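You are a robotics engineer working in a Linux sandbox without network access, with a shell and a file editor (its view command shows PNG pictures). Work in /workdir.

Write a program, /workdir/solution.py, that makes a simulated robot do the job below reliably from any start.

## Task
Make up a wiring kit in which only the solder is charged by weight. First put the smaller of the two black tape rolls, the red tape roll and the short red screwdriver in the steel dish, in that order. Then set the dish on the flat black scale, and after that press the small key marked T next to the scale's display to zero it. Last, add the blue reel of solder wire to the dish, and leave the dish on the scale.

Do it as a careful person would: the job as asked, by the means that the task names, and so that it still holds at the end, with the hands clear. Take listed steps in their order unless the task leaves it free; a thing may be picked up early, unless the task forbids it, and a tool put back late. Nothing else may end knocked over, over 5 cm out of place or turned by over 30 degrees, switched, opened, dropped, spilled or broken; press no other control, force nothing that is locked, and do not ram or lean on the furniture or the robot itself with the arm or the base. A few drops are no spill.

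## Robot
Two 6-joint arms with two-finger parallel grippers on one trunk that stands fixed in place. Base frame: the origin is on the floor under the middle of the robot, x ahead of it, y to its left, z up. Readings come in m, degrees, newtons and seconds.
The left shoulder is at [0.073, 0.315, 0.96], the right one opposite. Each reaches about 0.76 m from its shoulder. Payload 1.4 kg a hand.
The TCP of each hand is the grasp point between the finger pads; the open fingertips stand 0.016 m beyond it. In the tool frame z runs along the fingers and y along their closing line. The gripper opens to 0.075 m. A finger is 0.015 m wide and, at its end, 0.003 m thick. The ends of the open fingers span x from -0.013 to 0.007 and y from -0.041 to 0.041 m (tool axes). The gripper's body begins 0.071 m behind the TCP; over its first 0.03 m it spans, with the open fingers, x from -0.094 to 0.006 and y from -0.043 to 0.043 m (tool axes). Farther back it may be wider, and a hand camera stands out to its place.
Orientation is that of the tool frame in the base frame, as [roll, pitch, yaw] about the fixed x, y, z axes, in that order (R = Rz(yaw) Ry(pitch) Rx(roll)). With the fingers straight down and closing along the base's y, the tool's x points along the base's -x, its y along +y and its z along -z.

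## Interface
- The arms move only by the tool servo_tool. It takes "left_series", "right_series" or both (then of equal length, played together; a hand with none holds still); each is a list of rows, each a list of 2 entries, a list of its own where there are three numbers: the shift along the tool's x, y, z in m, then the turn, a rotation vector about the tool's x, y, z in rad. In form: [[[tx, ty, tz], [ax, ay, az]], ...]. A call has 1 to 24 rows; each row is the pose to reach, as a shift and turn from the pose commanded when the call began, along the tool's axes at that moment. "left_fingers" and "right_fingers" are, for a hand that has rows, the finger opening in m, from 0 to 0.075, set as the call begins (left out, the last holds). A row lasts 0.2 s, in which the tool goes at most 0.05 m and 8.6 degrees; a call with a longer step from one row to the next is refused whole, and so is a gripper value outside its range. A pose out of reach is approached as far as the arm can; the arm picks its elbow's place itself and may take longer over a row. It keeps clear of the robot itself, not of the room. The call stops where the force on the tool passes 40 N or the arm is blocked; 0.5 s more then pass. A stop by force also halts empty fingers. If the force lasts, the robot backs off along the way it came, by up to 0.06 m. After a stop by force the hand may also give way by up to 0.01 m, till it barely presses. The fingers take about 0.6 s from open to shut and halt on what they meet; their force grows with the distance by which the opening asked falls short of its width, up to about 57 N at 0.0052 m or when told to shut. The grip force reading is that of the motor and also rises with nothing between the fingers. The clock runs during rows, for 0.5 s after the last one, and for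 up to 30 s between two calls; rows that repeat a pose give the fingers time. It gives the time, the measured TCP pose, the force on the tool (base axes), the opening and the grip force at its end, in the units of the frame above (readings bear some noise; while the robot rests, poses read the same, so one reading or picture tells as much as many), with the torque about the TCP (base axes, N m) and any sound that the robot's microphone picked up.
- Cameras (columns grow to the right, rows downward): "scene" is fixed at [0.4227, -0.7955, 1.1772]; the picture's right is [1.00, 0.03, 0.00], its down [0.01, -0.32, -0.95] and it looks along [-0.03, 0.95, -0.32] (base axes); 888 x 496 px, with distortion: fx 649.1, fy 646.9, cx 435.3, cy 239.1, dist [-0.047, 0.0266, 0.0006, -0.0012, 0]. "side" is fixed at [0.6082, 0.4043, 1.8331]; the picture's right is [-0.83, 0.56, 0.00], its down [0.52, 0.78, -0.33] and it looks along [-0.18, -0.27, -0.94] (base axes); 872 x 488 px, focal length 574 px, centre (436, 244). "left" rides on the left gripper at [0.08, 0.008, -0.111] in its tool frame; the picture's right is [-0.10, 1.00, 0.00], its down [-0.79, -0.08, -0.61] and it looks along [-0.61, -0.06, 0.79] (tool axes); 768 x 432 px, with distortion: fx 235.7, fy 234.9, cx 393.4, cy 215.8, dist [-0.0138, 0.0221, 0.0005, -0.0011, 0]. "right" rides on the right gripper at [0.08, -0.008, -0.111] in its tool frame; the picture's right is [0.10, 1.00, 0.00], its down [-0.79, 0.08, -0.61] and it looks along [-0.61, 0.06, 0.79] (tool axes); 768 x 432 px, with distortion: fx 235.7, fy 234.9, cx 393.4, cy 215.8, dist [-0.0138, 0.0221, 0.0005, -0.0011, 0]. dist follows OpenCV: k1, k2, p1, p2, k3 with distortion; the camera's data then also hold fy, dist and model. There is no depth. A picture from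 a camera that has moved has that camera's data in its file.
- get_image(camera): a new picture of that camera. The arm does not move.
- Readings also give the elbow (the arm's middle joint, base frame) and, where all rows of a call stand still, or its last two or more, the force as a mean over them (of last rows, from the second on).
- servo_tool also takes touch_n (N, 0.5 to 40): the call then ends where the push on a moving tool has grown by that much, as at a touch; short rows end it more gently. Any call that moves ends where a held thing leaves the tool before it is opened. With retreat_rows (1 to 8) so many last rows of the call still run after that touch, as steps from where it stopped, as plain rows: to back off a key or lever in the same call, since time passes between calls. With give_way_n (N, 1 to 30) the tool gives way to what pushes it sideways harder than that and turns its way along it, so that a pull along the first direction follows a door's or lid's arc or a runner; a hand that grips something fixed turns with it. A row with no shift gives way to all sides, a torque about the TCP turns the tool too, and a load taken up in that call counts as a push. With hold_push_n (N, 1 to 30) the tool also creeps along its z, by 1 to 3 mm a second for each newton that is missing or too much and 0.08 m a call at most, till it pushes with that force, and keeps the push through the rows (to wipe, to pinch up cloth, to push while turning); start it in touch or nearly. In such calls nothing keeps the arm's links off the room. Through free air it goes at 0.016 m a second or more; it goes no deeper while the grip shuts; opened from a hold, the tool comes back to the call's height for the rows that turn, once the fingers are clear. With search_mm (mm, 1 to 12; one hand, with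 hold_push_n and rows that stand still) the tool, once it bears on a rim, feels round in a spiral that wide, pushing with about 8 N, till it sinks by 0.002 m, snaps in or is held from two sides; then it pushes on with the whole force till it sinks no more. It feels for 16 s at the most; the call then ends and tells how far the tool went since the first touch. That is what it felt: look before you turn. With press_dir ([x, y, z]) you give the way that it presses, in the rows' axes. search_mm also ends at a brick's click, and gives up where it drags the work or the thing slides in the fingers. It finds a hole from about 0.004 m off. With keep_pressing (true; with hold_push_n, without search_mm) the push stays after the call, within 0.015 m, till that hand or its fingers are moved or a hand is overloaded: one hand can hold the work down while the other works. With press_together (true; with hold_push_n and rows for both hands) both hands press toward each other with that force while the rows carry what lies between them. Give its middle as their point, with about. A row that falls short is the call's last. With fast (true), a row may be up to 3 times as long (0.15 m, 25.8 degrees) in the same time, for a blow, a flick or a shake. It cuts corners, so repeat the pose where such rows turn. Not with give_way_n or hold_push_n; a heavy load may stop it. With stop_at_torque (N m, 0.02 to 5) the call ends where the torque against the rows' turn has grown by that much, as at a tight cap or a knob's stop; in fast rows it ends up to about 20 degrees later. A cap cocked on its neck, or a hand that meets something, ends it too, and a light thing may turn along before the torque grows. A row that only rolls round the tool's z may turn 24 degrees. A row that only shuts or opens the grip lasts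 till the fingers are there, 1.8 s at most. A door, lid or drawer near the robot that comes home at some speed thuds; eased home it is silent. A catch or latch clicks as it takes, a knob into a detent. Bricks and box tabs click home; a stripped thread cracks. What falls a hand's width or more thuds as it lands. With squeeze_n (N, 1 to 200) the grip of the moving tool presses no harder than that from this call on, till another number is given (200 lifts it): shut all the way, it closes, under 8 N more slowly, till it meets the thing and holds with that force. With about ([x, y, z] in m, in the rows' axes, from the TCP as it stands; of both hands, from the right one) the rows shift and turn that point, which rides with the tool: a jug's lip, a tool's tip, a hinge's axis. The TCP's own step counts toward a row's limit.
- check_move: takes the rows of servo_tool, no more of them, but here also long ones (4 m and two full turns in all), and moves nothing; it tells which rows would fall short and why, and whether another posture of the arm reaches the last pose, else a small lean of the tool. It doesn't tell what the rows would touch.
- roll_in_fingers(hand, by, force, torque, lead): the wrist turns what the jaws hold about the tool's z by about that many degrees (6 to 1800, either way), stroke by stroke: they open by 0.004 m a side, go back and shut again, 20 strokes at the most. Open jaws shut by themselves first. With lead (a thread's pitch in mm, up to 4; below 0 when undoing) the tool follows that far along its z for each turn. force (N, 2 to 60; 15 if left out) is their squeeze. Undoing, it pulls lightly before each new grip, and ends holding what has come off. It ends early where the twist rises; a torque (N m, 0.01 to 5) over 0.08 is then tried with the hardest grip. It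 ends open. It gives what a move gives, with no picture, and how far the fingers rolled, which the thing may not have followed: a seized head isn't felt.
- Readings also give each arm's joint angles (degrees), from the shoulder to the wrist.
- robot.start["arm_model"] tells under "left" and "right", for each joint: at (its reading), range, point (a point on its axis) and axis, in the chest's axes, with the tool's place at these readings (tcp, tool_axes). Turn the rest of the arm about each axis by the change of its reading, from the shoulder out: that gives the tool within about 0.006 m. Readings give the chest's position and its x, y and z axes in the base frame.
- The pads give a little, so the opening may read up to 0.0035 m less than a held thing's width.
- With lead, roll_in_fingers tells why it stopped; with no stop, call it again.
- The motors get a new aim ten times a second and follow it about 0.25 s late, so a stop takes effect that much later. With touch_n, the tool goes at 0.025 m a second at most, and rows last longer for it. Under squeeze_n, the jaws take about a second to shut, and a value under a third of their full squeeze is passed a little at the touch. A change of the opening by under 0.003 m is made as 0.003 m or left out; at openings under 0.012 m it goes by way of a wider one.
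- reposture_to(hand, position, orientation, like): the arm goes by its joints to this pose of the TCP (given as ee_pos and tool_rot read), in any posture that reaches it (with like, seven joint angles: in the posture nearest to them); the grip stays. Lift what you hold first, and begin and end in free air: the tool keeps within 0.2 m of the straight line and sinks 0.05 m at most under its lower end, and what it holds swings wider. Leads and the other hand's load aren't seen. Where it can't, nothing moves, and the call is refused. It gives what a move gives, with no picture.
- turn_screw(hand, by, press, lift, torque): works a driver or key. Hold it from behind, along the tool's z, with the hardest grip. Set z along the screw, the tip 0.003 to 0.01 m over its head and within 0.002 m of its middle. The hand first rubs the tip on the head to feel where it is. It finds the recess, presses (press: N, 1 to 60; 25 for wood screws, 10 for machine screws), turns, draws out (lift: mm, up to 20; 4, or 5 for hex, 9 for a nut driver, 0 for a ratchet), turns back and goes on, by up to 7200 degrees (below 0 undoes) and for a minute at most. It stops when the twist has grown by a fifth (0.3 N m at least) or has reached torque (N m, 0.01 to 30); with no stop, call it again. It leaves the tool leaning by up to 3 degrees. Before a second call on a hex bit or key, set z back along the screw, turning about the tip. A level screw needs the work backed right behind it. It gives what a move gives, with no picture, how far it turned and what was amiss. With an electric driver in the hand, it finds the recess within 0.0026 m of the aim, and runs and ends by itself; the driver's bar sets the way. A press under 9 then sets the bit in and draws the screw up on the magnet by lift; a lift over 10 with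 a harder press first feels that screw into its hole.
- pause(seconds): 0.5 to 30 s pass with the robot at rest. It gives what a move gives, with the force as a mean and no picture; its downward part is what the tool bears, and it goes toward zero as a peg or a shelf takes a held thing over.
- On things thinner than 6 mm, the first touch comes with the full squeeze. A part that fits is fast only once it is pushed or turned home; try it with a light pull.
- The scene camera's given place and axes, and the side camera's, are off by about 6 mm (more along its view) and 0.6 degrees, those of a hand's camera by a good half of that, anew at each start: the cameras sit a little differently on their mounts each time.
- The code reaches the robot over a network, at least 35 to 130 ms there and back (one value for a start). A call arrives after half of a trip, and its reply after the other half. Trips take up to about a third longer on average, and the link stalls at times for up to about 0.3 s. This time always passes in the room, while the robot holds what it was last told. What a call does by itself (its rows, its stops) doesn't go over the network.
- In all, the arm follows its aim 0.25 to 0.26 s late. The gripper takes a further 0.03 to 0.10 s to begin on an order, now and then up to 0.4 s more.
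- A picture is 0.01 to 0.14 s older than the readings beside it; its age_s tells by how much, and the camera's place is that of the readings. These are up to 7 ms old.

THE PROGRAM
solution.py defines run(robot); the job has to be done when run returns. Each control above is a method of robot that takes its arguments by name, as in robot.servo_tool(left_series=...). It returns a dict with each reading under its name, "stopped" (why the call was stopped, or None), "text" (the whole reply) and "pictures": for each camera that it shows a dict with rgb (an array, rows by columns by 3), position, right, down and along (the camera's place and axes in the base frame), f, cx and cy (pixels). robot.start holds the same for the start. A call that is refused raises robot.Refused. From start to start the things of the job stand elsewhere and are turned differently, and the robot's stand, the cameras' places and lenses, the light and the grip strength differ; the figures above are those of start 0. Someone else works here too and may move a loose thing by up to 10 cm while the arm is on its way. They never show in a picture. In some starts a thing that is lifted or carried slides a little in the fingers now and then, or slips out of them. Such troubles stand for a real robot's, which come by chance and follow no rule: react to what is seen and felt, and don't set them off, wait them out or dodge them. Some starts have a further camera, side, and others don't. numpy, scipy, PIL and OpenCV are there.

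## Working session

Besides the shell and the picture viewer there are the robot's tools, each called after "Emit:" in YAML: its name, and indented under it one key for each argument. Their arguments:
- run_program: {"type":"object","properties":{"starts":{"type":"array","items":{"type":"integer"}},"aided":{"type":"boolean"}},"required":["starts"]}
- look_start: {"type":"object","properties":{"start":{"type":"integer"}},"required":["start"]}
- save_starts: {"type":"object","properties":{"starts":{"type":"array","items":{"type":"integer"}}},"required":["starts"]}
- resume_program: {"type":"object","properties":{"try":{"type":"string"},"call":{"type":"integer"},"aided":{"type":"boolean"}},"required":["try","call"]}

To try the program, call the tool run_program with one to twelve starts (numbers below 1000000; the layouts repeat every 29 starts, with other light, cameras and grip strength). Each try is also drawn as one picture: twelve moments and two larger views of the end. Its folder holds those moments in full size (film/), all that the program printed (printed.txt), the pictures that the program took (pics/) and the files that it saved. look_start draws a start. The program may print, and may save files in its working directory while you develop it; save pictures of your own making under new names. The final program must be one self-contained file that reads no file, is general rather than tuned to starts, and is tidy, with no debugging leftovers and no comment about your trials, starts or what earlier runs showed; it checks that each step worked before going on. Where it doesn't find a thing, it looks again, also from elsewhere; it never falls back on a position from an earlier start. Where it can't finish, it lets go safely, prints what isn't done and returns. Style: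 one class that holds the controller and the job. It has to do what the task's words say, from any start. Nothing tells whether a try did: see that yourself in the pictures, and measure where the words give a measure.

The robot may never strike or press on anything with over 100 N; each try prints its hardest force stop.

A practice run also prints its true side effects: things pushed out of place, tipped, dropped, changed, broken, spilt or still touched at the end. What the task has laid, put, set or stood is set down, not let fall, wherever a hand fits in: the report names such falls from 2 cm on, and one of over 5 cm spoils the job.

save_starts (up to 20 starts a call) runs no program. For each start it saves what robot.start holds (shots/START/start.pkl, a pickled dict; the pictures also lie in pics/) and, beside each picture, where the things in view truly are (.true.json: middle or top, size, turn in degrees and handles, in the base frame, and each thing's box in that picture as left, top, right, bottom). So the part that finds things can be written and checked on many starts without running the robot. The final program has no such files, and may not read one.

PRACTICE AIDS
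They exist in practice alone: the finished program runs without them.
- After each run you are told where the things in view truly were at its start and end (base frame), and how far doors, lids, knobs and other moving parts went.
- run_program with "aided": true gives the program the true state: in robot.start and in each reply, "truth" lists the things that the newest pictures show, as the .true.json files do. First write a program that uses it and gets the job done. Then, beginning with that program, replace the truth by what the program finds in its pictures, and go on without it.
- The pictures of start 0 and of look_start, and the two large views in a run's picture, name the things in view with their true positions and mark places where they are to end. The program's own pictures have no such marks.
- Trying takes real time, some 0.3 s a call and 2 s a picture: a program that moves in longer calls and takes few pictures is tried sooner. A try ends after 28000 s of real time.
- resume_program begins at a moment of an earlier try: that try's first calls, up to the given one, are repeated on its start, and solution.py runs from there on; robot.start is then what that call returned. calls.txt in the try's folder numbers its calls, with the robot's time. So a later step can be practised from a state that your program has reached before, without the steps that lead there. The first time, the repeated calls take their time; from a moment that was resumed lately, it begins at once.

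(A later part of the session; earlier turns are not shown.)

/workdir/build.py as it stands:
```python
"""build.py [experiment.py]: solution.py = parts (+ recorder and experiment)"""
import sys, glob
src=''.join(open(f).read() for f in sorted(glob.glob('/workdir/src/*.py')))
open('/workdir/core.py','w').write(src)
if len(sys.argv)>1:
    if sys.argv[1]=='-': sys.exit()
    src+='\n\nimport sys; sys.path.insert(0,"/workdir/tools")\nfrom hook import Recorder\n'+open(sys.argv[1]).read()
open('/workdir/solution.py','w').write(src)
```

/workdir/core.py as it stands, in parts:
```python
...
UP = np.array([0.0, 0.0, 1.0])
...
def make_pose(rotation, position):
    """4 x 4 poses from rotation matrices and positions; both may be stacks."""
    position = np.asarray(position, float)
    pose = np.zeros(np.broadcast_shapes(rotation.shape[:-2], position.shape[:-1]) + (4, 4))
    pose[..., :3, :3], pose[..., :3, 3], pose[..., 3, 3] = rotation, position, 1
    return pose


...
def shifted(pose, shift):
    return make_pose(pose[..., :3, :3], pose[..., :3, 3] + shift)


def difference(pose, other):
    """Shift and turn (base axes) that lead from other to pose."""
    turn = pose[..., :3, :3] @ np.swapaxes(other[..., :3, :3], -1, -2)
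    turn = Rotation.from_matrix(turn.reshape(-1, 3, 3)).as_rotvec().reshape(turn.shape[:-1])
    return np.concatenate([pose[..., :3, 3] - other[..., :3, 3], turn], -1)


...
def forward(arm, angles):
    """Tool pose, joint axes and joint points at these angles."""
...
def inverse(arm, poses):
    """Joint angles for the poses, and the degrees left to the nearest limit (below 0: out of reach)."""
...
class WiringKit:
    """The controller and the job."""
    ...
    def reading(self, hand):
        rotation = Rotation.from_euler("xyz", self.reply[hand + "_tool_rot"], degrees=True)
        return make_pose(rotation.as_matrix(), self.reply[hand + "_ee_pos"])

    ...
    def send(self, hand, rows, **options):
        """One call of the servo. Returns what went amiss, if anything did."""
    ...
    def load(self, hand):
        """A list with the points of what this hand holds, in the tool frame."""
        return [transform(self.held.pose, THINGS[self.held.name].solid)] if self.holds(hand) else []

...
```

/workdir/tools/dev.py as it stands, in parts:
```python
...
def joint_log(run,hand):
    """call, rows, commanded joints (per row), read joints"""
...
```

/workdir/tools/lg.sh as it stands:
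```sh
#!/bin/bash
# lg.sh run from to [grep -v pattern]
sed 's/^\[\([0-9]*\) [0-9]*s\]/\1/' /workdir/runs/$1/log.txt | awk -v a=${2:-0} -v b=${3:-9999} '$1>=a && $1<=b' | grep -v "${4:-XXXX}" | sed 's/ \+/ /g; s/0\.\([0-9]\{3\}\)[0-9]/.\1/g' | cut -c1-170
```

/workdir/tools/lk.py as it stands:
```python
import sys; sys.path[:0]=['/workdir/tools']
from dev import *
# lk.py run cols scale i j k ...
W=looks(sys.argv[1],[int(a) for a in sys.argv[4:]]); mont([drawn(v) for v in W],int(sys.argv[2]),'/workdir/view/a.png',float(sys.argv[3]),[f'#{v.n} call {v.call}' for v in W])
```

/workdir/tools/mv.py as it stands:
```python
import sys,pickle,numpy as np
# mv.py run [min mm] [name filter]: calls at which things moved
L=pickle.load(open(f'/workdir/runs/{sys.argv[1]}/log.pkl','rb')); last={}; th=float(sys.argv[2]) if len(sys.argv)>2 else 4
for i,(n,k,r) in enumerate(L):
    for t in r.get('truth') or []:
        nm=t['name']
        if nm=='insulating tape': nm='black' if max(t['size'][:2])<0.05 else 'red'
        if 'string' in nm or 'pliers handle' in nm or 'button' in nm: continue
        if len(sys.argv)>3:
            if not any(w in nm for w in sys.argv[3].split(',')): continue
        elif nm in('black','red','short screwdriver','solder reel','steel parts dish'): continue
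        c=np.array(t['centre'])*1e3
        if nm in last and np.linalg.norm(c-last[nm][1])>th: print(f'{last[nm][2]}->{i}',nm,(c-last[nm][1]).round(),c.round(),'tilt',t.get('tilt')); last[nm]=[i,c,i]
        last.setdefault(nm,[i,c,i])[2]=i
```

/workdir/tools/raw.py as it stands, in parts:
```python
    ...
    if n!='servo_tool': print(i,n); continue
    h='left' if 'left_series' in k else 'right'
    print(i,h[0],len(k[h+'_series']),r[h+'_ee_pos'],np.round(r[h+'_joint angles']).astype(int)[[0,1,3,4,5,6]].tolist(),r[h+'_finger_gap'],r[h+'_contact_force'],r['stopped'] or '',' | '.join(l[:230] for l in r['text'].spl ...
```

```bash
cd /workdir && cat > /tmp/jl.py <<'EOF'
import sys; sys.path[:0]=['/workdir/tools']
from dev import *
for run,h,calls in [('023_start75','right',range(158,161)),('023_start75','left',list(range(237,250))),('015_start46','right',range(179,182)),('022_start79','right',range(194,197)),('023_start80','right',range(165,168)),('018_start73','left',[88]),('019_start71','left',range(184,188))]:
    out,arm=joint_log(run,h); print(run,h); t=0
    for o in out:
        if o.call in calls: print('  ',o.call,len(o.c),f'{o.t-t:.1f}s','q',o.q.round().astype(int).tolist(),'c-q',(o.c[-1]-o.q).round(1).tolist(),'lag',(difference(forward(arm,np.radians(o.c[-1]))[0],o.reading)[:3]*1e3).round().tolist(),o.reply[h+'_contact_force'],o.reply[h+'_ft_torque'],o.reply[h+'_finger_gap'],'BLK' if o.reply['stopped'] else '')
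        t=o.t
EOF
python3 /tmp/jl.py; bash tools/lg.sh 023_start75 243 247
```

```text
023_start75 right
   158 1 1.0s q [64, 65, 52, 20, 84, -40] c-q [-0.2, 0.9, -0.0, 0.4, -0.0, 0.1] lag [-0.0, -4.0, -10.0] [-1.4, -2.7, 0.9] [-0.2, 0.1, 0.02] 0.0037 
   159 17 4.6s q [65, 64, 48, 32, 84, -40] c-q [-0.1, -4.0, -1.8, -6.6, 1.6, -1.7] lag [22.0, 31.0, 73.0] [0.9, 0.6, -2.3] [-0.06, 0.18, 0.04] 0.0037 BLK
   160 14 3.5s q [65, 61, 44, 36, 84, -40] c-q [-0.0, -0.4, -4.9, 2.0, 0.5, -0.4] lag [6.0, 9.0, 33.0] [2.7, 4.5, -5.6] [0.03, 0.27, 0.02] 0.0037 
023_start75 left
   237 1 1.0s q [-8, 6, 151, 1, 57, -102] c-q [0.5, -0.4, -0.6, -0.1, 0.4, 1.0] lag [5.0, -1.0, 4.0] [-2.7, -1.1, 1.5] [0.16, -0.01, 0.0] 0.0044 
   238 14 3.7s q [-8, -4, 147, 17, 56, -102] c-q [0.0, -1.9, -2.1, -1.8, -1.4, -0.8] lag [24.0, -1.0, 25.0] [0.0, -0.5, -7.3] [0.0, 0.14, -0.05] 0.0044 
   239 19 4.9s q [10, -30, 140, 46, 59, -93] c-q [0.0, -0.5, -2.5, -2.9, -1.2, -1.1] lag [20.0, -7.0, 25.0] [-2.8, 1.3, -5.5] [0.03, 0.2, -0.07] 0.0044 
   240 19 4.5s q [52, 12, 105, 22, 76, -57] c-q [0.4, -0.6, -2.6, -3.0, 1.1, -0.8] lag [13.0, -17.0, 31.0] [1.8, -0.4, -2.7] [0.09, 0.22, -0.08] 0.0044 
   241 19 4.5s q [60, 57, 53, 27, 83, -47] c-q [0.2, -0.4, -4.0, -1.8, 1.4, -0.9] lag [13.0, -17.0, 38.0] [-5.5, 12.0, -5.6] [-0.09, 0.14, -0.09] 0.0044 
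   242 1 1.1s q [60, 58, 50, 29, 83, -46] c-q [0.2, -0.5, -3.7, -1.9, 1.4, -1.1] lag [12.0, -16.0, 37.0] [-8.1, 13.0, -5.0] [-0.11, 0.16, -0.1] 0.0044 
   244 3 1.9s q [60, 59, 52, 26, 84, -46] c-q [0.2, -0.6, -2.3, -3.2, 1.2, -1.2] lag [12.0, -17.0, 33.0] [5.8, -9.9, -1.8] [0.14, 0.28, 0.05] 0.0044 
   245 1 0.9s q [60, 59, 53, 25, 83, -46] c-q [0.2, -0.3, -2.9, -3.0, 1.3, -1.2] lag [13.0, -17.0, 32.0] [2.1, -2.1, 0.0] [0.13, 0.27, 0.02] 0.0044 
   246 3 1.5s q [60, 60, 54, 23, 83, -46] c-q [0.1, -0.6, -2.2, -3.5, 1.4, -1.2] lag [14.0, -17.0, 33.0] [-4.7, 9.4, -2.0] [0.15, 0.29, -0.1] 0.0044 
   247 2 1.6s q [60, 61, 56, 20, 83, -46] c-q [0.1, -0.5, -2.6, -3.3, 1.7, -1.6] lag [16.0, -17.0, 34.0] [0.2, 0.8, 0.0] [0.01, 0.07, -0.02] 0.0039 BLK
   248 15 4.2s q [60, 60, 50, 33, 82, -46] c-q [0.1, -4.3, -0.9, -6.8, 1.8, -1.6] lag [21.0, -26.0, 70.0] [0.6, -0.3, -0.9] [0.01, 0.13, -0.05] 0.0039 BLK
   249 21 5.5s q [58, 53, 57, 24, 83, -49] c-q [-0.3, 0.5, -2.9, -0.5, 0.0, -0.5] lag [10.0, -8.0, 17.0] [-5.1, 9.5, -4.6] [0.08, 0.21, 0.01] 0.0039 
015_start46 right
   179 1 1.0s q [58, 63, 55, 24, 108, 61] c-q [0.1, 0.7, -0.3, 0.8, -0.1, -0.2] lag [-3.0, -2.0, -7.0] [0.9, 1.3, 1.0] [0.03, 0.2, 0.0] 0.0044 
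   180 17 4.5s q [58, 62, 51, 35, 108, 60] c-q [0.2, -3.9, -2.5, -6.8, -0.7, 1.8] lag [18.0, 38.0, 74.0] [1.3, 0.7, -1.3] [-0.2, 0.03, -0.02] 0.0044 BLK
   181 15 3.6s q [58, 59, 47, 40, 108, 61] c-q [0.0, -0.2, -5.1, 1.9, -0.4, 0.4] lag [5.0, 11.0, 32.0] [0.1, -0.3, -6.7] [-0.16, -0.06, 0.01] 0.0044 
022_start79 right
   194 1 1.0s q [63, 63, 57, 21, 79, -44] c-q [-0.4, -0.0, -0.6, -0.5, 0.3, -0.3] lag [7.0, 2.0, 5.0] [-0.3, -0.6, 0.0] [-0.15, 0.14, 0.02] 0.004 
   195 14 3.4s q [63, 60, 54, 28, 80, -44] c-q [-0.2, -2.7, -3.0, -2.5, 0.7, -1.0] lag [16.0, 21.0, 57.0] [-1.6, -3.5, -6.6] [-0.03, 0.18, 0.03] 0.004 
   196 19 4.7s q [55, 26, 87, 31, 76, -49] c-q [-0.3, -2.3, -1.5, -4.0, 0.8, -1.3] lag [16.0, 14.0, 40.0] [5.0, 7.4, -2.0] [-0.15, 0.32, -0.04] 0.004 
023_start80 right
   165 1 1.0s q [63, 65, 53, 23, 82, -44] c-q [0.1, -0.9, -0.5, 0.4, 0.1, 0.2] lag [1.0, 3.0, 11.0] [2.8, 6.7, -0.4] [-0.06, 0.04, 0.05] 0.0037 
   166 14 3.5s q [63, 63, 49, 31, 82, -44] c-q [0.1, -3.2, -1.6, -3.4, 0.8, -1.0] lag [13.0, 21.0, 54.0] [-0.5, -0.8, -5.8] [-0.05, 0.23, 0.03] 0.0037 
   167 19 5.0s q [56, 27, 86, 33, 76, -53] c-q [-0.3, -2.4, -1.0, -4.2, 0.3, -1.5] lag [15.0, 15.0, 37.0] [3.9, 7.6, -2.6] [-0.16, 0.31, -0.08] 0.0037 
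018_start73 left
   88 18 4.2s q [-14, 14, 119, 32, 97, 83] c-q [-0.1, 1.1, 1.1, 9.7, -0.0, -0.5] lag [-49.0, -12.0, -17.0] [5.4, 0.9, 0.0] [-0.03, -0.16, -0.18] 0.0591 
019_start71 left
   184 2 1.0s q [60, 59, 52, 53, 125, 93] c-q [-0.1, -1.5, -1.7, -2.9, 1.8, 0.9] lag [16.0, -15.0, 31.0] [-0.9, 2.6, -5.1] [0.14, 0.17, -0.06] 0.0037 
   185 1 0.8s q [60, 59, 52, 53, 125, 93] c-q [-0.0, -1.8, -1.5, -3.2, 1.9, 0.9] lag [16.0, -16.0, 33.0] [-2.4, 3.9, -4.7] [0.14, 0.2, 0.0] 0.0037 
   186 1 1.0s q [60, 58, 52, 53, 126, 93] c-q [-0.0, -1.9, -1.3, -3.5, 1.7, 0.9] lag [15.0, -16.0, 33.0] [3.8, -7.0, -3.9] [0.29, 0.24, -0.01] 0.0037 
   187 2 1.0s q [60, 58, 54, 50, 125, 93] c-q [-0.0, -1.5, -0.4, -4.2, 1.6, 0.9] lag [15.0, -16.0, 26.0] [0.1, -1.4, -2.6] [0.28, 0.2, 0.03] 0.0037 
243 look left -> #19 s7 q3=50 res=[-0.5 0.9 -1.1 0.1 0. -0. ]
243 refine ? [.369,-.269,.774 y-67 t0,0] 0.47 shift [ 1. -0.7 0. ]
243 confirm scale -> True 
243 >set_down left (.386,-.216,.807 h-101 lean30 tilt-17) .030 .050
245 settle left (.386,-.216,.833 h-101 lean30 tilt-17) .002 .020 -> [ 1.4 -0.5 -0.4] n=2 lag=[ 13.3 -17.4 32.4] F=[2.1, -2.1, 0.0]
246 settle left (.386,-.216,.817 h-101 lean30 tilt-17) .002 .020 -> [ 1.1 -0. 0.2] n=1 lag=[ 14.2 -17. 32.7] F=[-4.7, 9.4, -2.0]
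247 settle RAISED stopped in row 2 (left hand): the arm was blocked; the commanded pose is now the measured one
247 lower RAISED stopped in row 2 (left hand): the arm was blocked; the commanded pose is now the measured one
247 set_down RAISED stopped in row 2 (left hand): the arm was blocked; the commanded pose is now the measured one
247 move_dish RAISED stopped in row 2 (left hand): the arm was blocked; the commanded pose is now the measured one
247 PRINT Mishap: stopped in row 2 (left hand): the arm was blocked; the commanded pose is now the measured one
247 >recover 
```

```bash
cd /workdir && cat > exp/e3.py <<'EOF'
import pickle
def run(robot):
    L=pickle.load(open('/workdir/runs/023_start75/log.pkl','rb')); h='right'
    k=WiringKit(Record(start=L[0][2])); arm=k.arms[h]; cmd=arm.command
    for i,(n,kw,r) in enumerate(L[:160]):
        if n=='servo_tool' and h+'_series' in kw:
            R=np.array(kw[h+'_series']); P=cmd@make_pose(Rotation.from_rotvec(R[:,1]).as_matrix(),R[:,0])
            if i==159: break
            k.reply=r; cmd=k.reading(h) if r['stopped'] else P[-1]
    k.robot,k.reply,arm.command=robot,robot.start,cmd
    def show(tag,c,t0,p0):
        e=difference(c,k.reading(h)); q=np.degrees(inverse(arm,np.array([c,k.reading(h)]))[0])
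        print(tag,f'{k.reply["time_s"]-t0:.1f}s lag {norm(e[:3])*1e3:.0f} {np.degrees(norm(e[3:])):.1f} dz {(k.reading(h)[2,3]-p0[2,3])*1e3:.0f} z {k.reading(h)[2,3]:.3f}',(q[0]-q[1]).round(1).tolist(),'BLK' if k.reply['stopped'] else '')
    def repost(c):
        t0,p0=k.reply['time_s'],k.reading(h)
        try:
            k.reply=robot.reposture_to(hand=h,position=c[:3,3].tolist(),orientation=Rotation.from_matrix(c[:3,:3]).as_euler('xyz',degrees=True).tolist(),like=k.reply[h+'_joint angles'])
            arm.command=c; show('repost',c,t0,p0); print('   ',k.reply['text'].splitlines()[-1][:150])
        except robot.Refused as e: print('refused',e)
    def go(tag,rows):
        t0,p0=k.reply['time_s'],k.reading(h); tr=k.send(h,np.array(rows)); show(tag,rows[-1],t0,p0)
        if tr: repost(rows[-1])
    for a,b in((0,6),(6,10),(10,13),(13,15),(15,17)): go(f'rows{b}',P[a:b])
    go('still',[arm.command]); go('still5',[arm.command]*5)
    for d,n in((.01,2),(.01,2),(.02,3),(-.012,2),(-.012,2),(.012,2),(-.003,1),(.03,2)):
        go(f'{d} n{n}',[shifted(arm.command,d*(i+1)/n*UP) for i in range(n)])
    repost(arm.command); go('still',[arm.command])
EOF
python3 build.py exp/e3.py; sed -n 155,161p runs/023_start75/calls.txt | cut -c1-100
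```

```text
155 298.0 s servo_tool
156 299.1 s servo_tool
157 299.9 s servo_tool
158 300.9 s servo_tool
159 305.5 s servo_tool
160 309.0 s servo_tool
161 313.7 s servo_tool
```

Emit:
resume_program:
  try: "023_start75"
  call: 158

```text
start 75: the program ran to its end; ended at 322 s after 18 calls; force stops 0; side effects: parts dish is still touched; picture: runs/024_start75/film.png
truly, at the start (base frame, m): insulating tape middle [0.543, 0.258, 0.786], turned -90.0 degrees; steel parts dish middle [0.424, 0.277, 0.783], turned -92.0 degrees; insulating tape middle [0.552, 0.245, 0.768], turned -90.0 degrees; short screwdriver middle [0.732, 0.253, 0.77], turned -99.0 degrees; kitchen scale middle [0.467, -0.239, 0.769], turned -68.0 degrees; kitchen scale tare button middle [0.408, -0.322, 0.779], slid to -0.0 (shut 0.0, open 0.002); solder reel middle [0.396, -0.017, 0.783], turned -120.0 degrees; handle rest middle [0.439, 0.08, 0.808], turned -152.0 degrees; guitar string middle [0.502, 0.527, 0.777]; guitar string middle [0.501, 0.459, 0.767]; soldering iron middle [0.559, 0.145, 0.837], turned 28.0 degrees; guitar string middle [0.488, 0.703, 0.815]; guitar string middle [0.543, 0.541, 0.776]; guitar string middle [0.49, 0.707, 0.813]; guitar string middle [0.483, 0.716, 0.814]; guitar neck middle [0.579, 0.51, 0.781], turned -33.0 degrees
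truly, at the end (base frame, m): insulating tape middle [0.452, 0.26, 0.874], turned -145.0 degrees; steel parts dish middle [0.422, 0.277, 0.872], turned -97.0 degrees; insulating tape middle [0.421, 0.306, 0.874], turned -113.0 degrees; short screwdriver middle [0.416, 0.245, 0.875], turned -102.0 degrees; kitchen scale middle [0.467, -0.239, 0.769], turned -68.0 degrees; kitchen scale tare button middle [0.408, -0.322, 0.779], slid to -0.0 (shut 0.0, open 0.002); solder reel middle [0.396, -0.017, 0.783], turned -120.0 degrees; handle rest middle [0.439, 0.08, 0.808], turned -152.0 degrees; soldering iron middle [0.566, 0.148, 0.836], turned 29.0 degrees; slip-joint pliers middle [0.555, 0.122, 0.768], turned -155.0 degrees; tape scrap middle [0.597, 0.232, 0.766], turned -90.0 degrees; long-nose pliers handle middle [0.598, 0.299, 0.766], turned to -0.0 degrees (shut 0.0, open 28.0); guitar string middle [0.501, 0.459, 0.767]; slip-joint pliers handle middle [0.545, 0.096, 0.768], turned to 0.0 degrees (shut 0.0, open 28.0); long-nose pliers middle [0.617, 0.314, 0.766], turned -174.0 degrees; large screwdriver middle [0.691, 0.399, 0.773], turned -65.0 degrees
truly, parts that move: kitchen scale tare button slides from 0 (shut) to 2 (open) mm: -0 at the start, -0 to -0 on the way, -0 at the end; long-nose pliers handle turns from 0 (shut) to 28 (open) degrees: -0 at the start, -0 to -0 on the way, -0 at the end; sixth tuner key turns from 0 (shut) to 360 (open) degrees: -0 at the start, -0 to -0 on the way, -0 at the end; fifth tuner key turns from 0 (shut) to 360 (open) degrees: -0 at the start, -0 to -0 on the way, -0 at the end; slip-joint pliers handle turns from 0 (shut) to 28 (open) degrees: 0 at the start, 0 to 0 on the way, 0 at the end; fourth tuner key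 turns from 0 (shut) to 360 (open) degrees: -0 at the start, -0 to -0 on the way, -0 at the end; second tuner key turns from 0 (shut) to 360 (open) degrees: -0 at the start, -0 to -0 on the way, -0 at the end
rows6 1.9s lag 21 3.4 dz 2 z 0.811 [-0.1, -0.7, -0.6, -1.9, 0.2, -0.5] 
rows10 1.4s lag 49 7.4 dz 2 z 0.813 [0.0, -2.3, -1.2, -3.7, 0.8, -0.9] 
rows13 1.8s lag 74 11.0 dz -2 z 0.811 [-0.0, -3.8, -1.7, -5.2, 1.5, -1.4] BLK
repost 0.9s lag 63 9.0 dz 9 z 0.819 [-0.0, -3.4, -1.3, -4.1, 1.1, -1.1] 
    stops so far: 1
rows15 1.1s lag 57 8.2 dz 15 z 0.835 [0.0, -3.6, -0.4, -4.0, 1.2, -1.2] 
rows17 1.0s lag 58 8.4 dz 9 z 0.844 [0.0, -3.5, -0.6, -4.0, 1.2, -1.2] 
still 0.9s lag 58 8.4 dz -0 z 0.844 [0.0, -3.5, -0.6, -4.0, 1.2, -1.2] 
still5 1.6s lag 57 8.4 dz 0 z 0.844 [0.0, -3.5, -0.5, -4.1, 1.2, -1.2] 
0.01 n2 1.1s lag 54 8.0 dz 13 z 0.857 [0.0, -3.3, -0.5, -4.0, 1.3, -1.1] 
0.01 n2 1.0s lag 54 8.0 dz 10 z 0.867 [0.2, -3.1, -0.8, -3.9, 1.3, -1.1] 
0.02 n3 1.3s lag 42 6.9 dz 33 z 0.900 [0.0, -1.6, -1.5, -3.5, 1.3, -1.1] 
-0.012 n2 1.0s lag 49 7.9 dz -19 z 0.881 [0.0, -2.7, -0.3, -4.6, 1.3, -1.0] 
-0.012 n2 1.1s lag 56 8.5 dz -18 z 0.863 [-0.0, -2.8, -1.3, -4.2, 1.2, -1.1] 
0.012 n2 1.0s lag 42 6.8 dz 24 z 0.887 [0.0, -2.2, -0.4, -3.9, 1.3, -1.0] 
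-0.003 n1 0.9s lag 45 7.2 dz -6 z 0.881 [0.1, -2.3, -0.6, -4.0, 1.2, -1.0] 
0.03 n2 1.1s lag 35 6.2 dz 39 z 0.920 [0.1, -2.6, 0.8, -4.6, 1.2, -1.1] 
repost 0.9s lag 52 8.2 dz -17 z 0.903 [0.1, -3.6, 0.4, -4.8, 1.2, -1.1] 
    stops so far: 1
still 0.8s lag 52 8.2 dz -0 z 0.903 [0.1, -3.5, 0.2, -4.7, 1.2, -1.1]
```

```bash
cd /workdir && python3 - <<'EOF'
s=open('exp/e3.py').read()
s=s.replace("h='right'","h='left'").replace('L[:160]','L[:248]').replace('i==159','i==247')
i=s.index("    for a,b in((0,6)")
s=s[:i]+'''    show('before',cmd,0,k.reading(h)); print('step',(difference(P,cmd)*[1e3,1e3,1e3,57,57,57]).round(1).tolist())
    go('same',P); go('still',[arm.command])
    for d,n in((.012,2),(.012,2),(-.012,2),(-.012,2),(-.006,1),(-.006,1),(-.012,2)):
        go(f'{d} n{n}',[shifted(arm.command,d*(i+1)/n*UP) for i in range(n)])
'''
open('exp/e3.py','w').write(s)
EOF
python3 build.py exp/e3.py; python3 - <<'EOF'
import pickle,numpy as np
L=pickle.load(open('/workdir/runs/023_start75/log.pkl','rb'))
for i,(n,kw,r) in enumerate(L):
    if r.get('stopped'): print(i,r['stopped'][:70])
    if 241<=i<=250:
        print(i,[(t['name'][:8],t['centre'],t.get('tilt')) for t in r.get('truth') or [] if 'dish' in t['name']])
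EOF
```

```text
159 stopped in row 17 (right hand): the arm was blocked; the commanded pos
241 [('steel pa', [0.469, -0.234, 0.846], 2)]
242 [('steel pa', [0.471, -0.237, 0.847], 2)]
243 [('steel pa', [0.471, -0.237, 0.847], 2)]
244 [('steel pa', [0.47, -0.237, 0.833], 2)]
245 [('steel pa', [0.469, -0.238, 0.829], 2)]
246 [('steel pa', [0.47, -0.238, 0.812], 2)]
247 stopped in row 2 (left hand): the arm was blocked; the commanded pose 
247 [('steel pa', [0.47, -0.237, 0.8], 2)]
248 stopped in row 15 (left hand): the arm was blocked; the commanded pose
248 [('steel pa', [0.458, -0.222, 0.814], 5)]
249 [('steel pa', [0.486, -0.227, 0.87], 5)]
250 [('steel pa', [0.486, -0.227, 0.87], 5)]
```

Emit:
resume_program:
  try: "023_start75"
  call: 246

```text
start 75: the program ran to its end; ended at 522 s after 9 calls; force stops 0; side effects: parts dish is still touched; picture: runs/025_start75/film.png
truly, at the start (base frame, m): insulating tape middle [0.543, 0.258, 0.786], turned -90.0 degrees; steel parts dish middle [0.424, 0.277, 0.783], turned -92.0 degrees; insulating tape middle [0.552, 0.245, 0.768], turned -90.0 degrees; short screwdriver middle [0.732, 0.253, 0.77], turned -99.0 degrees; kitchen scale middle [0.467, -0.239, 0.769], turned -68.0 degrees; kitchen scale tare button middle [0.408, -0.322, 0.779], slid to -0.0 (shut 0.0, open 0.002); solder reel middle [0.396, -0.017, 0.783], turned -120.0 degrees; handle rest middle [0.439, 0.08, 0.808], turned -152.0 degrees; guitar string middle [0.502, 0.527, 0.777]; guitar string middle [0.501, 0.459, 0.767]; soldering iron middle [0.559, 0.145, 0.837], turned 28.0 degrees; guitar string middle [0.488, 0.703, 0.815]; guitar string middle [0.543, 0.541, 0.776]; guitar string middle [0.49, 0.707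, 0.813]; guitar string middle [0.483, 0.716, 0.814]; guitar neck middle [0.579, 0.51, 0.781], turned -33.0 degrees
truly, at the end (base frame, m): insulating tape middle [0.502, -0.216, 0.805], turned -143.0 degrees; steel parts dish middle [0.478, -0.247, 0.803], turned -101.0 degrees; insulating tape middle [0.438, -0.219, 0.819], turned -105.0 degrees; short screwdriver middle [0.491, -0.245, 0.807], turned 62.0 degrees; kitchen scale middle [0.467, -0.239, 0.769], turned -68.0 degrees; kitchen scale tare button middle [0.408, -0.322, 0.779], slid to -0.0 (shut 0.0, open 0.002); solder reel middle [0.396, -0.017, 0.783], turned -120.0 degrees; lid middle [0.692, -0.209, 0.824], turned -155.0 degrees; flux jar middle [0.692, -0.209, 0.794], turned -155.0 degrees; handle rest middle [0.439, 0.08, 0.808], turned -152.0 degrees; cloth tape middle [0.629, -0.004, 0.784], turned -90.0 degrees; drilling block middle [0.716, -0.118, 0.802], turned -152.0 degrees; slip-joint pliers handle middle [0.545, 0.096, 0.768], turned to 0.0 degrees (shut 0.0, open 28.0); slip-joint pliers middle [0.555, 0.122, 0.768], turned -155.0 degrees; soldering iron middle [0.566, 0.148, 0.836], turned 29.0 degrees; long spring middle [0.656, 0.067, 0.764], turned -55.0 degrees
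truly, parts that move: kitchen scale tare button slides from 0 (shut) to 2 (open) mm: -0 at the start, -0 to -0 on the way, -0 at the end; long-nose pliers handle turns from 0 (shut) to 28 (open) degrees: -0 at the start, -0 to -0 on the way, -0 at the end; slip-joint pliers handle turns from 0 (shut) to 28 (open) degrees: 0 at the start, 0 to 0 on the way, 0 at the end; bass knob turns from 0 (shut) to 290 (open) degrees: 0 at the start, 0 to 0 on the way, 0 at the end; sixth tuner key turns from 0 (shut) to 360 (open) degrees: 0 at the start, 0 to 0 on the way, 0 at the end; fifth tuner key turns from 0 (shut) to 360 (open) degrees: 0 at the start, 0 to 0 on the way, 0 at the end
before 512.8s lag 39 6.7 dz 0 z 0.847 [0.2, -0.6, -2.0, -3.6, 1.5, -1.4] 
step [[0.6, -0.0, -5.9, -0.0, -0.1, 0.0], [1.1, -0.0, -11.8, -0.1, -0.1, 0.1]]
same 1.1s lag 33 6.2 dz -5 z 0.842 [-0.1, -0.2, -1.5, -4.1, 1.0, -1.4] 
still 0.9s lag 33 6.2 dz 0 z 0.842 [-0.1, -0.2, -1.5, -4.1, 1.0, -1.4] 
0.012 n2 1.0s lag 42 6.2 dz 1 z 0.842 [0.2, -0.7, -3.2, -1.9, 1.1, -1.3] 
0.012 n2 1.1s lag 51 7.3 dz 3 z 0.846 [-0.0, -1.1, -3.7, -2.1, 1.0, -1.3] 
-0.012 n2 1.0s lag 42 6.7 dz -3 z 0.843 [-0.0, -0.8, -2.6, -2.9, 1.1, -1.3] 
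-0.012 n2 1.0s lag 32 6.1 dz -1 z 0.841 [-0.0, -0.4, -1.4, -3.9, 1.0, -1.3] 
-0.006 n1 0.9s lag 28 5.8 dz -1 z 0.841 [-0.2, 0.1, -1.3, -4.3, 0.3, -1.4] 
-0.006 n1 0.8s lag 25 5.5 dz -1 z 0.840 [-0.2, 0.6, -1.2, -4.7, 0.1, -1.4] 
-0.012 n2 1.0s lag 13 3.5 dz -0 z 0.840 [-0.2, 1.2, -0.8, -3.6, 0.0, -1.3]
```

```bash
cd /workdir && bash tools/lg.sh 023_start87 160 392 'settle\|fingers\|travel\|look\|>find\|>approach\|RAISED\|>set_down\|>inspect\|search dish\|confirm.*True\|refine ?' | cut -c1-130; python3 tools/mv.py 023_start87 6 'dish,black,red,short'| tail -42 | cut -c1-90 | grep dish
```

```text
166 lower left (.382,-.127,.806 h39 lean32 tilt16) .020 -> .012 
177 find left dish -> <2> [.435,-.176,.817 y-50 t-1,-2]
177 refine black tape [.449,-.208,.808 y-90 t0,0] 0.83 shift [-0.5 3. 0. ]
177 refine red tape [.452,-.151,.807 y-60 t0,0] 0.84 shift [-3. 5.3 0. ]
177 refine screwdriver [.446,-.143,.820 y-82 t-0,0] 0.28 shift [-3.8 9.9 0. ]
177 search screwdriver [.388,-.180,.802 y-49 t0,0] 0.63 views 2
177 >zero_scale 
177 plan_press -> right (.507,-.078,.793 h135 lean0 tilt0) 0 
184 refine scale [.531,-.131,.774 y115 t0,0] 0.93 shift [ 0.3 -1.6 0. ]
188 lower right (.507,-.079,.797 h135 lean0 tilt-0) .020 -> .001 
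195 refine scale [.530,-.129,.774 y114 t0,0] 0.85 shift [-1.2 1.3 0. ]
195 >put_in_dish reel
195 >pick reel 
195 plan_grasp reel -> right (.446,.010,.777 h50 lean16 tilt-0) .072 
199 refine reel [.449,.014,.784 y-120 t0,0] 0.81 shift [ 0.3 -0.3 0. ]
205 lower right (.447,.010,.777 h50 lean16 tilt-0) .020 -> -.001 
209 plan_release <(36, 4, 4)> -> right (.397,-.149,.809 h30 lean16 tilt-1) .062 
212 refine dish [.434,-.177,.817 y-50 t-1,-2] 0.61 shift [-1.5 -0.2 0. ]
214 lower right (.396,-.149,.807 h30 lean16 tilt-1) .012 -> .025 
214 PRINT Mishap: the reel meets something on its way down
214 >recover 
220 find right dish -> <2> [.420,-.185,.817 y-50 t-1,-2]
220 refine black tape [.428,-.216,.808 y-90 t0,0] 0.34 shift [-5.7 1.5 0. ]
220 search black tape [.423,-.221,.807 y0 t0,0] 0.88 views 2
220 refine red tape [.444,-.167,.807 y-60 t0,0] 0.83 shift [ 7.8 -7.5 0. ]
220 refine screwdriver [.378,-.182,.802 y-55 t-0,0] 0.37 shift [5.8 6.7 0. ]
220 search screwdriver [.379,-.174,.803 y-74 t0,0] 0.55 views 2
220 >move_dish 
220 >pick dish 
220 >put_back 
220 plan_release [.449,.014,.784 y-120 t0,0] -> right (.446,.010,.775 h50 lean16 tilt-1) .061 
226 lower right (.446,.010,.773 h50 lean16 tilt-1) .012 -> .004 
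230 plan_pinch -> left (.395,-.123,.809 h-156 lean8 tilt-18) .030 
238 refine dish [.419,-.185,.817 y-50 t-1,-2] 0.62 shift [-0.6 0.4 0. ]
250 lower left (.394,-.122,.809 h-156 lean8 tilt-18) .020 -> -.001 
254 plan_release <(6, 36, 4, 4)> scale -> left (.407,-.115,.808 h-156 lean8 tilt-19) .017 
265 lower left (.407,-.115,.806 h-156 lean8 tilt-19) .020 -> .001 
274 find left dish -> <2> [.426,-.179,.817 y-50 t-1,-2]
274 refine black tape [.425,-.215,.807 y-0 t-0,-0] 0.85 shift [-4.7 0. 0. ]
274 refine red tape [.450,-.164,.807 y-60 t0,0] 0.88 shift [ 0.1 -2.9 0. ]
274 refine screwdriver [.383,-.168,.803 y-70 t-0,-0] 0.56 shift [-1.7 0.6 0. ]
274 >zero_scale 
274 plan_press -> right (.507,-.079,.793 h135 lean0 tilt0) 0 
281 refine scale [.530,-.129,.774 y115 t0,0] 0.91 shift [-1. 1.3 0. ]
285 lower right (.507,-.079,.797 h135 lean0 tilt-0) .020 -> .000 
292 refine scale [.531,-.129,.774 y117 t0,0] 0.86 shift [1. 0.5 0. ]
292 >put_in_dish reel
292 >pick reel 
292 plan_grasp reel -> right (.447,.010,.777 h50 lean16 tilt-0) .072 
296 refine reel [.455,.014,.784 y-120 t-0,-0] 0.16 shift [5.3 0.2 0. ]
296 confirm reel -> False 
298 search reel [.532,.042,.784 y-120 t0,0] 0.89 views 1
301 search reel [.534,.041,.784 y-120 t0,0] 0.92 views 2
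301 find right reel -> <2> [.534,.041,.784 y-120 t-0,0]
301 plan_grasp reel -> right (.529,.038,.777 h30 lean32 tilt0) .072 
306 refine reel [.531,.041,.784 y-120 t-0,0] 0.87 shift [-3.2 0.4 0. ]
319 lower right (.526,.038,.777 h30 lean32 tilt-0) .020 -> -.003 
323 plan_release <(36, 4, 4)> -> right (.398,-.136,.809 h0 lean32 tilt0) .062 
327 refine dish [.429,-.180,.817 y-50 t-1,-2] 0.53 shift [ 3.5 -1.7 0. ]
330 lower right (.400,-.137,.807 h0 lean32 tilt0) .012 -> .023 
338 find right dish -> <2> [.414,-.179,.817 y-50 t-1,-2]
338 refine black tape [.402,-.210,.807 y-0 t-0,-0] 0.64 shift [-11. 4.4 0. ]
338 refine red tape [.442,-.175,.807 y-60 t0,0] 0.54 shift [ 3.4 -10.7 0. ]
338 refine screwdriver [.372,-.163,.803 y-73 t-0,-0] 0.30 shift [0.6 4. 0. ]
338 search screwdriver [.380,-.146,.803 y-93 t0,0] 0.77 views 2
338 refine reel [.399,-.138,.819 y-150 t-0,-0] 0.34 shift [ 3.9 -1. 0. ]
338 search reel [.420,-.132,.819 y-141 t0,0] 0.66 views 2
338 >move_dish 
338 >pick dish 
338 plan_pinch -> right (.356,-.145,.808 h54 lean32 tilt17) .030 
341 refine dish [.418,-.177,.817 y-50 t-1,-2] 0.51 shift [3.3 1.6 0. ]
346 lower right (.358,-.144,.808 h54 lean32 tilt17) .020 -> .008 
346 >recover 
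353 find right dish -> <2> [.414,-.179,.817 y-50 t-1,-2]
353 refine black tape [.398,-.210,.807 y-0 t-0,-0] 0.37 shift [-3.6 0.3 0. ]
353 search black tape [.413,-.214,.807 y0 t0,0] 0.60 views 2
353 refine red tape [.446,-.180,.807 y-60 t0,0] 0.52 shift [ 4.5 -5.3 0. ]
353 refine screwdriver [.389,-.149,.803 y-84 t0,-0] 0.26 shift [ 9.5 -3.4 0. ]
353 search screwdriver [.399,-.152,.804 y-101 t0,0] 0.71 views 2
353 refine reel [.431,-.132,.819 y-141 t0,-0] 0.55 shift [11.8 -0. 0. ]
353 >move_dish 
353 >pick dish 
353 plan_pinch -> right (.349,-.196,.806 h99 lean32 tilt18) .030 
356 refine dish [.419,-.178,.817 y-50 t-1,-2] 0.50 shift [4.9 0.7 0. ]
363 lower right (.353,-.196,.806 h99 lean32 tilt18) .020 -> -.001 
367 plan_release <(6, 36, 4, 4)> scale -> right (.369,-.205,.804 h109 lean32 tilt18) .014 
382 lower right (.369,-.205,.802 h109 lean32 tilt18) .020 -> .001 
390 find right dish -> <2> [.434,-.178,.817 y-40 t-1,-2]
390 refine black tape [.430,-.217,.807 y10 t-0,-0] 0.61 shift [-8.2 -3.8 0. ]
390 refine red tape [.465,-.185,.807 y-50 t0,0] 0.51 shift [ -0.1 -11.8 0. ]
390 refine screwdriver [.410,-.158,.804 y-106 t-0,-0] 0.31 shift [-4.3 -3.4 0. ]
390 search screwdriver [.397,-.153,.804 y-84 t0,0] 0.69 views 2
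390 refine reel [.443,-.132,.819 y-131 t-0,-0] 0.28 shift [ 0.1 -2.9 0. ]
390 search reel [.421,-.154,.832 y-126 t0,0] 0.72 views 2
391 PRINT The wiring kit is made up.
260->261 steel parts dish [  0.   0. -10.] [ 433. -181.  800.] tilt 2
329->330 steel parts dish [-9.  0.  1.] [ 424. -181.  801.] tilt 3
366->367 steel parts dish [-13.  -6.  36.] [ 411. -187.  837.] tilt 1
367->368 steel parts dish [13.  0.  2.] [ 424. -187.  839.] tilt 2
368->369 steel parts dish [8. 1. 2.] [ 432. -186.  841.] tilt 3
370->371 steel parts dish [ 11.   3. -10.] [ 443. -183.  831.] tilt 4
372->373 steel parts dish [ -8.   0. -22.] [ 435. -183.  809.] tilt 4
375->376 steel parts dish [ 7.  2. -4.] [ 442. -181.  805.] tilt 4
383->384 steel parts dish [-1.  0. -6.] [ 441. -181.  799.] tilt 0
```

```bash
cd /workdir && bash tools/lg.sh 023_start80 130 200 'settle\|fingers\|travel\|>find\|>approach\|RAISED\|>set_down\|>inspect\|search dish\|confirm.*True\|refine ?' | cut -c1-120; python3 tools/lk.py 023_start80 2 1 14 15 16 17
```

```text
133 look left -> #9 s2 q3=108 res=[-0.7 1.1 -0.8 0.1 0.1 0. ]
133 refine dish [.421,.270,.796 y-0 t0,-2] 0.64 shift [-0.9 -1.8 0. ]
138 lower left (.425,.305,.808 h-53 lean40 tilt9) .012 -> .005 
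144 look left -> #10 s22 q3=78 res=[ 0.1 0.1 -0.5 -0.1 0.1 0.1]
146 look left -> #11 s23 q3=90 res=[-0.9 0.1 -0.6 -0. 0.1 -0.1]
146 find left dish -> <2> [.422,.271,.796 y-0 t0,-2]
146 refine black tape [.455,.258,.787 y-120 t-0,0] 0.75 shift [-0.6 0.4 0. ]
146 refine red tape [.427,.302,.785 y-10 t-0,0] 0.40 shift [0.9 0.6 0. ]
146 search red tape [.424,.303,.785 y0 t0,0] 0.40 views 2
146 refine screwdriver [.423,.307,.798 y-55 t0,-0] 0.66 shift [-1. 3. 0.]
146 >move_dish 
146 >pick dish 
146 plan_pinch -> right (.358,.248,.786 h104 lean32 tilt17) .030 
152 look right -> #12 s0 q3=56 res=[0. 0. 0. 0. 0. 0.]
152 refine dish [.421,.269,.796 y-0 t0,-2] 0.63 shift [-0.9 -2.2 0. ]
162 lower right (.358,.246,.786 h104 lean32 tilt17) .020 -> -.002 
166 plan_release <(6, 36, 4, 4)> scale -> right (.385,-.262,.802 h94 lean32 tilt17) .015 
170 look right -> #13 s7 q3=132 res=[ 1.6 -1.7 -2.6 -0.2 -0. -0.1]
173 lower right (.385,-.262,.800 h94 lean32 tilt17) .020 -> .001 
179 look right -> #14 s5 q3=83 res=[ 1.1 -0.8 -0. -0. -0.1 -0.1]
181 look right -> #15 s34 q3=91 res=[ 0.3 -0.6 0.3 0.1 0. 0. ]
181 find right dish -> <2> [.454,-.254,.813 y-10 t0,-2]
181 refine black tape [.489,-.277,.803 y-130 t-0,-0] 0.30 shift [ 4.1 -4.3 0. ]
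181 search black tape [.475,-.290,.816 y0 t0,0] 0.49 views 2
181 refine red tape [.464,-.228,.802 y-20 t-0,-0] 0.31 shift [-0. -3.9 0. ]
181 search red tape [.492,-.244,.815 y0 t0,0] 0.40 views 2
181 refine screwdriver [.459,-.228,.814 y-70 t-0,-0] 0.60 shift [-2.1 -9.8 0. ]
181 PRINT Mishap: not to be seen in the dish: black tape
181 >recover 
185 look right -> #16 s5 q3=82 res=[ 0.3 -0. 0.1 -0.1 -0.1 0.1]
187 look right -> #17 s31 q3=91 res=[ 0.1 -0.5 0.2 0.1 0. -0. ]
187 find right dish -> <2> [.453,-.255,.813 y-10 t0,-2]
187 refine black tape [.488,-.271,.803 y-130 t-0,-0] 0.27 shift [3.8 3.3 0. ]
187 search black tape [.474,-.291,.816 y0 t0,0] 0.48 views 2
187 refine red tape [.463,-.229,.802 y-20 t-0,-0] 0.33 shift [-0.1 -0.6 0. ]
187 search red tape [.492,-.246,.815 y0 t0,0] 0.41 views 2
187 refine screwdriver [.458,-.229,.814 y-70 t-0,-0] 0.58 shift [-0.5 0.4 0. ]
187 PRINT Mishap: not to be seen in the dish: black tape
```

View /workdir/view/a.png

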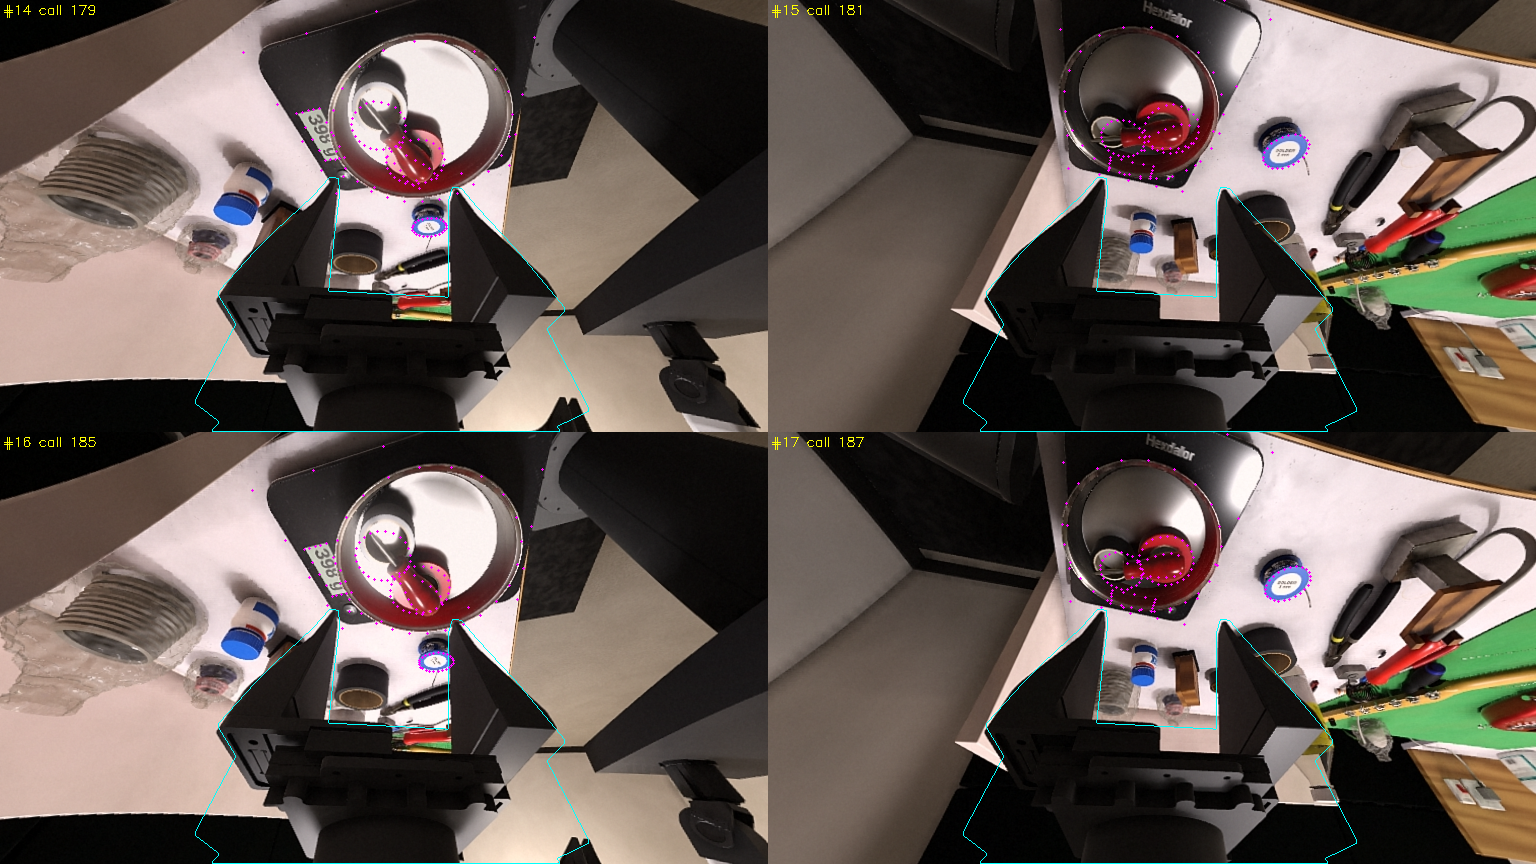

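```bash
cd /workdir && python3 tools/mv.py 023_start75 4 'dish,soldering,short,black,red' | awk -F'->' '$1<158' | cut -c1-80 | tail -32; bash tools/lg.sh 023_start75 122 136 'fingers\|travel' | cut -c1-150; python3 tools/mv.py 023_start81 2 'soldering';  bash tools/lg.sh 023_start81 75 95 'fingers\|travel\|refine\|>' | cut -c1-150
```

```text
55->56 black [-6.  0. 39.] [537. 258. 825.] tilt 1
56->57 black [-42.   3.  85.] [495. 261. 910.] tilt 2
57->58 black [-33.   4. -74.] [462. 265. 836.] tilt 1
58->59 black [-4. -1. -8.] [458. 264. 828.] tilt 0
60->61 black [  1.   0. -13.] [459. 264. 815.] tilt 1
61->62 black [-2.  0. -5.] [457. 264. 810.] tilt 0
62->63 black [  2.   0. -14.] [459. 264. 796.] tilt 1
63->64 black [ -2.  -1. -11.] [457. 263. 785.] tilt 1
86->87 red [-7.  0. 39.] [545. 245. 807.] tilt 1
87->88 red [-128.   62.   26.] [417. 307. 833.] tilt 1
90->91 red [  3.   0. -22.] [420. 307. 811.] tilt 1
91->92 red [ -2.   0. -17.] [418. 307. 794.] tilt 1
92->93 red [-2.  0. -8.] [416. 307. 786.] tilt 1
92->93 soldering iron [ 4.  1. -1.] [563. 146. 836.] tilt 8
94->95 red [5. 0. 0.] [421. 307. 786.] tilt 0
123->124 short screwdriver [-6. -1. 37.] [726. 252. 807.] tilt 82
124->125 short screwdriver [-146.   34.   65.] [580. 286. 872.] tilt 74
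125->126 short screwdriver [-142.   -3.  -29.] [438. 283. 843.] tilt 81
126->127 short screwdriver [ 5. -2.  0.] [443. 281. 843.] tilt 82
128->129 short screwdriver [  1.   0. -18.] [444. 281. 825.] tilt 82
129->130 short screwdriver [-5. -1. -4.] [439. 280. 821.] tilt 82
130->131 short screwdriver [  2.   0. -15.] [441. 280. 806.] tilt 82
131->132 short screwdriver [ 4. -2. -3.] [445. 278. 803.] tilt 83
155->156 short screwdriver [-17. -17.   1.] [428. 261. 804.] tilt 89
156->157 short screwdriver [-10. -15. -17.] [418. 246. 787.] tilt 89
124 >approach dish 
124 plan_release <(6, 4, 4)> -> left (.391,.314,.812 h-51 lean33 tilt10) .036 
127 settle left (.391,.314,.857 h-51 lean33 tilt10) .003 -> [-0.2 0.5 -0.1] n=1 lag=[ 4.2 -1.2 0.7] F=[-4.1, -0.2, -0.4]
128 look left -> #9 s2 q3=111 res=[ 0.1 0.6 0.6 0. -0. 0.1]
128 refine dish [.394,.277,.798 y0 t1,-2] 0.64 shift [-1.4 -3.2 0. ]
128 confirm dish -> True 
128 >set_down left (.390,.312,.812 h-51 lean33 tilt10) .036 .024
130 settle left (.390,.312,.838 h-51 lean33 tilt10) .002 .012 -> [0.2 0. 0.6] n=2 lag=[-0.8 -2.3 -1.4] F=[-1.5, 1.1, 1.3]
131 settle left (.390,.312,.822 h-51 lean33 tilt10) .002 .012 -> [-1.3 0.4 -0.6] n=1 lag=[-2.5 -1.9 -1.8] F=[-0.1, 1.0, 1.1]
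132 settle left (.390,.312,.810 h-51 lean33 tilt10) -> [-3.8 2.2 -8.4] n=1 lag=[ -6.4 0.4 -10.6] F=[0.0, 1.2, 4.6]
132 lower left (.390,.312,.810 h-51 lean33 tilt10) .012 -> .008 
136 >inspect_dish left
136 >find left dish
67->68 soldering iron [ 2.  0. -1.] [561. 145. 836.] tilt 8
88->89 soldering iron [2. 1. 0.] [563. 146. 836.] tilt 8
111->135 soldering iron [ 4.  2. -1.] [567. 148. 835.] tilt 8
75 search dish [.417,.273,.800 y0 t0,0] 0.74 views 2
```

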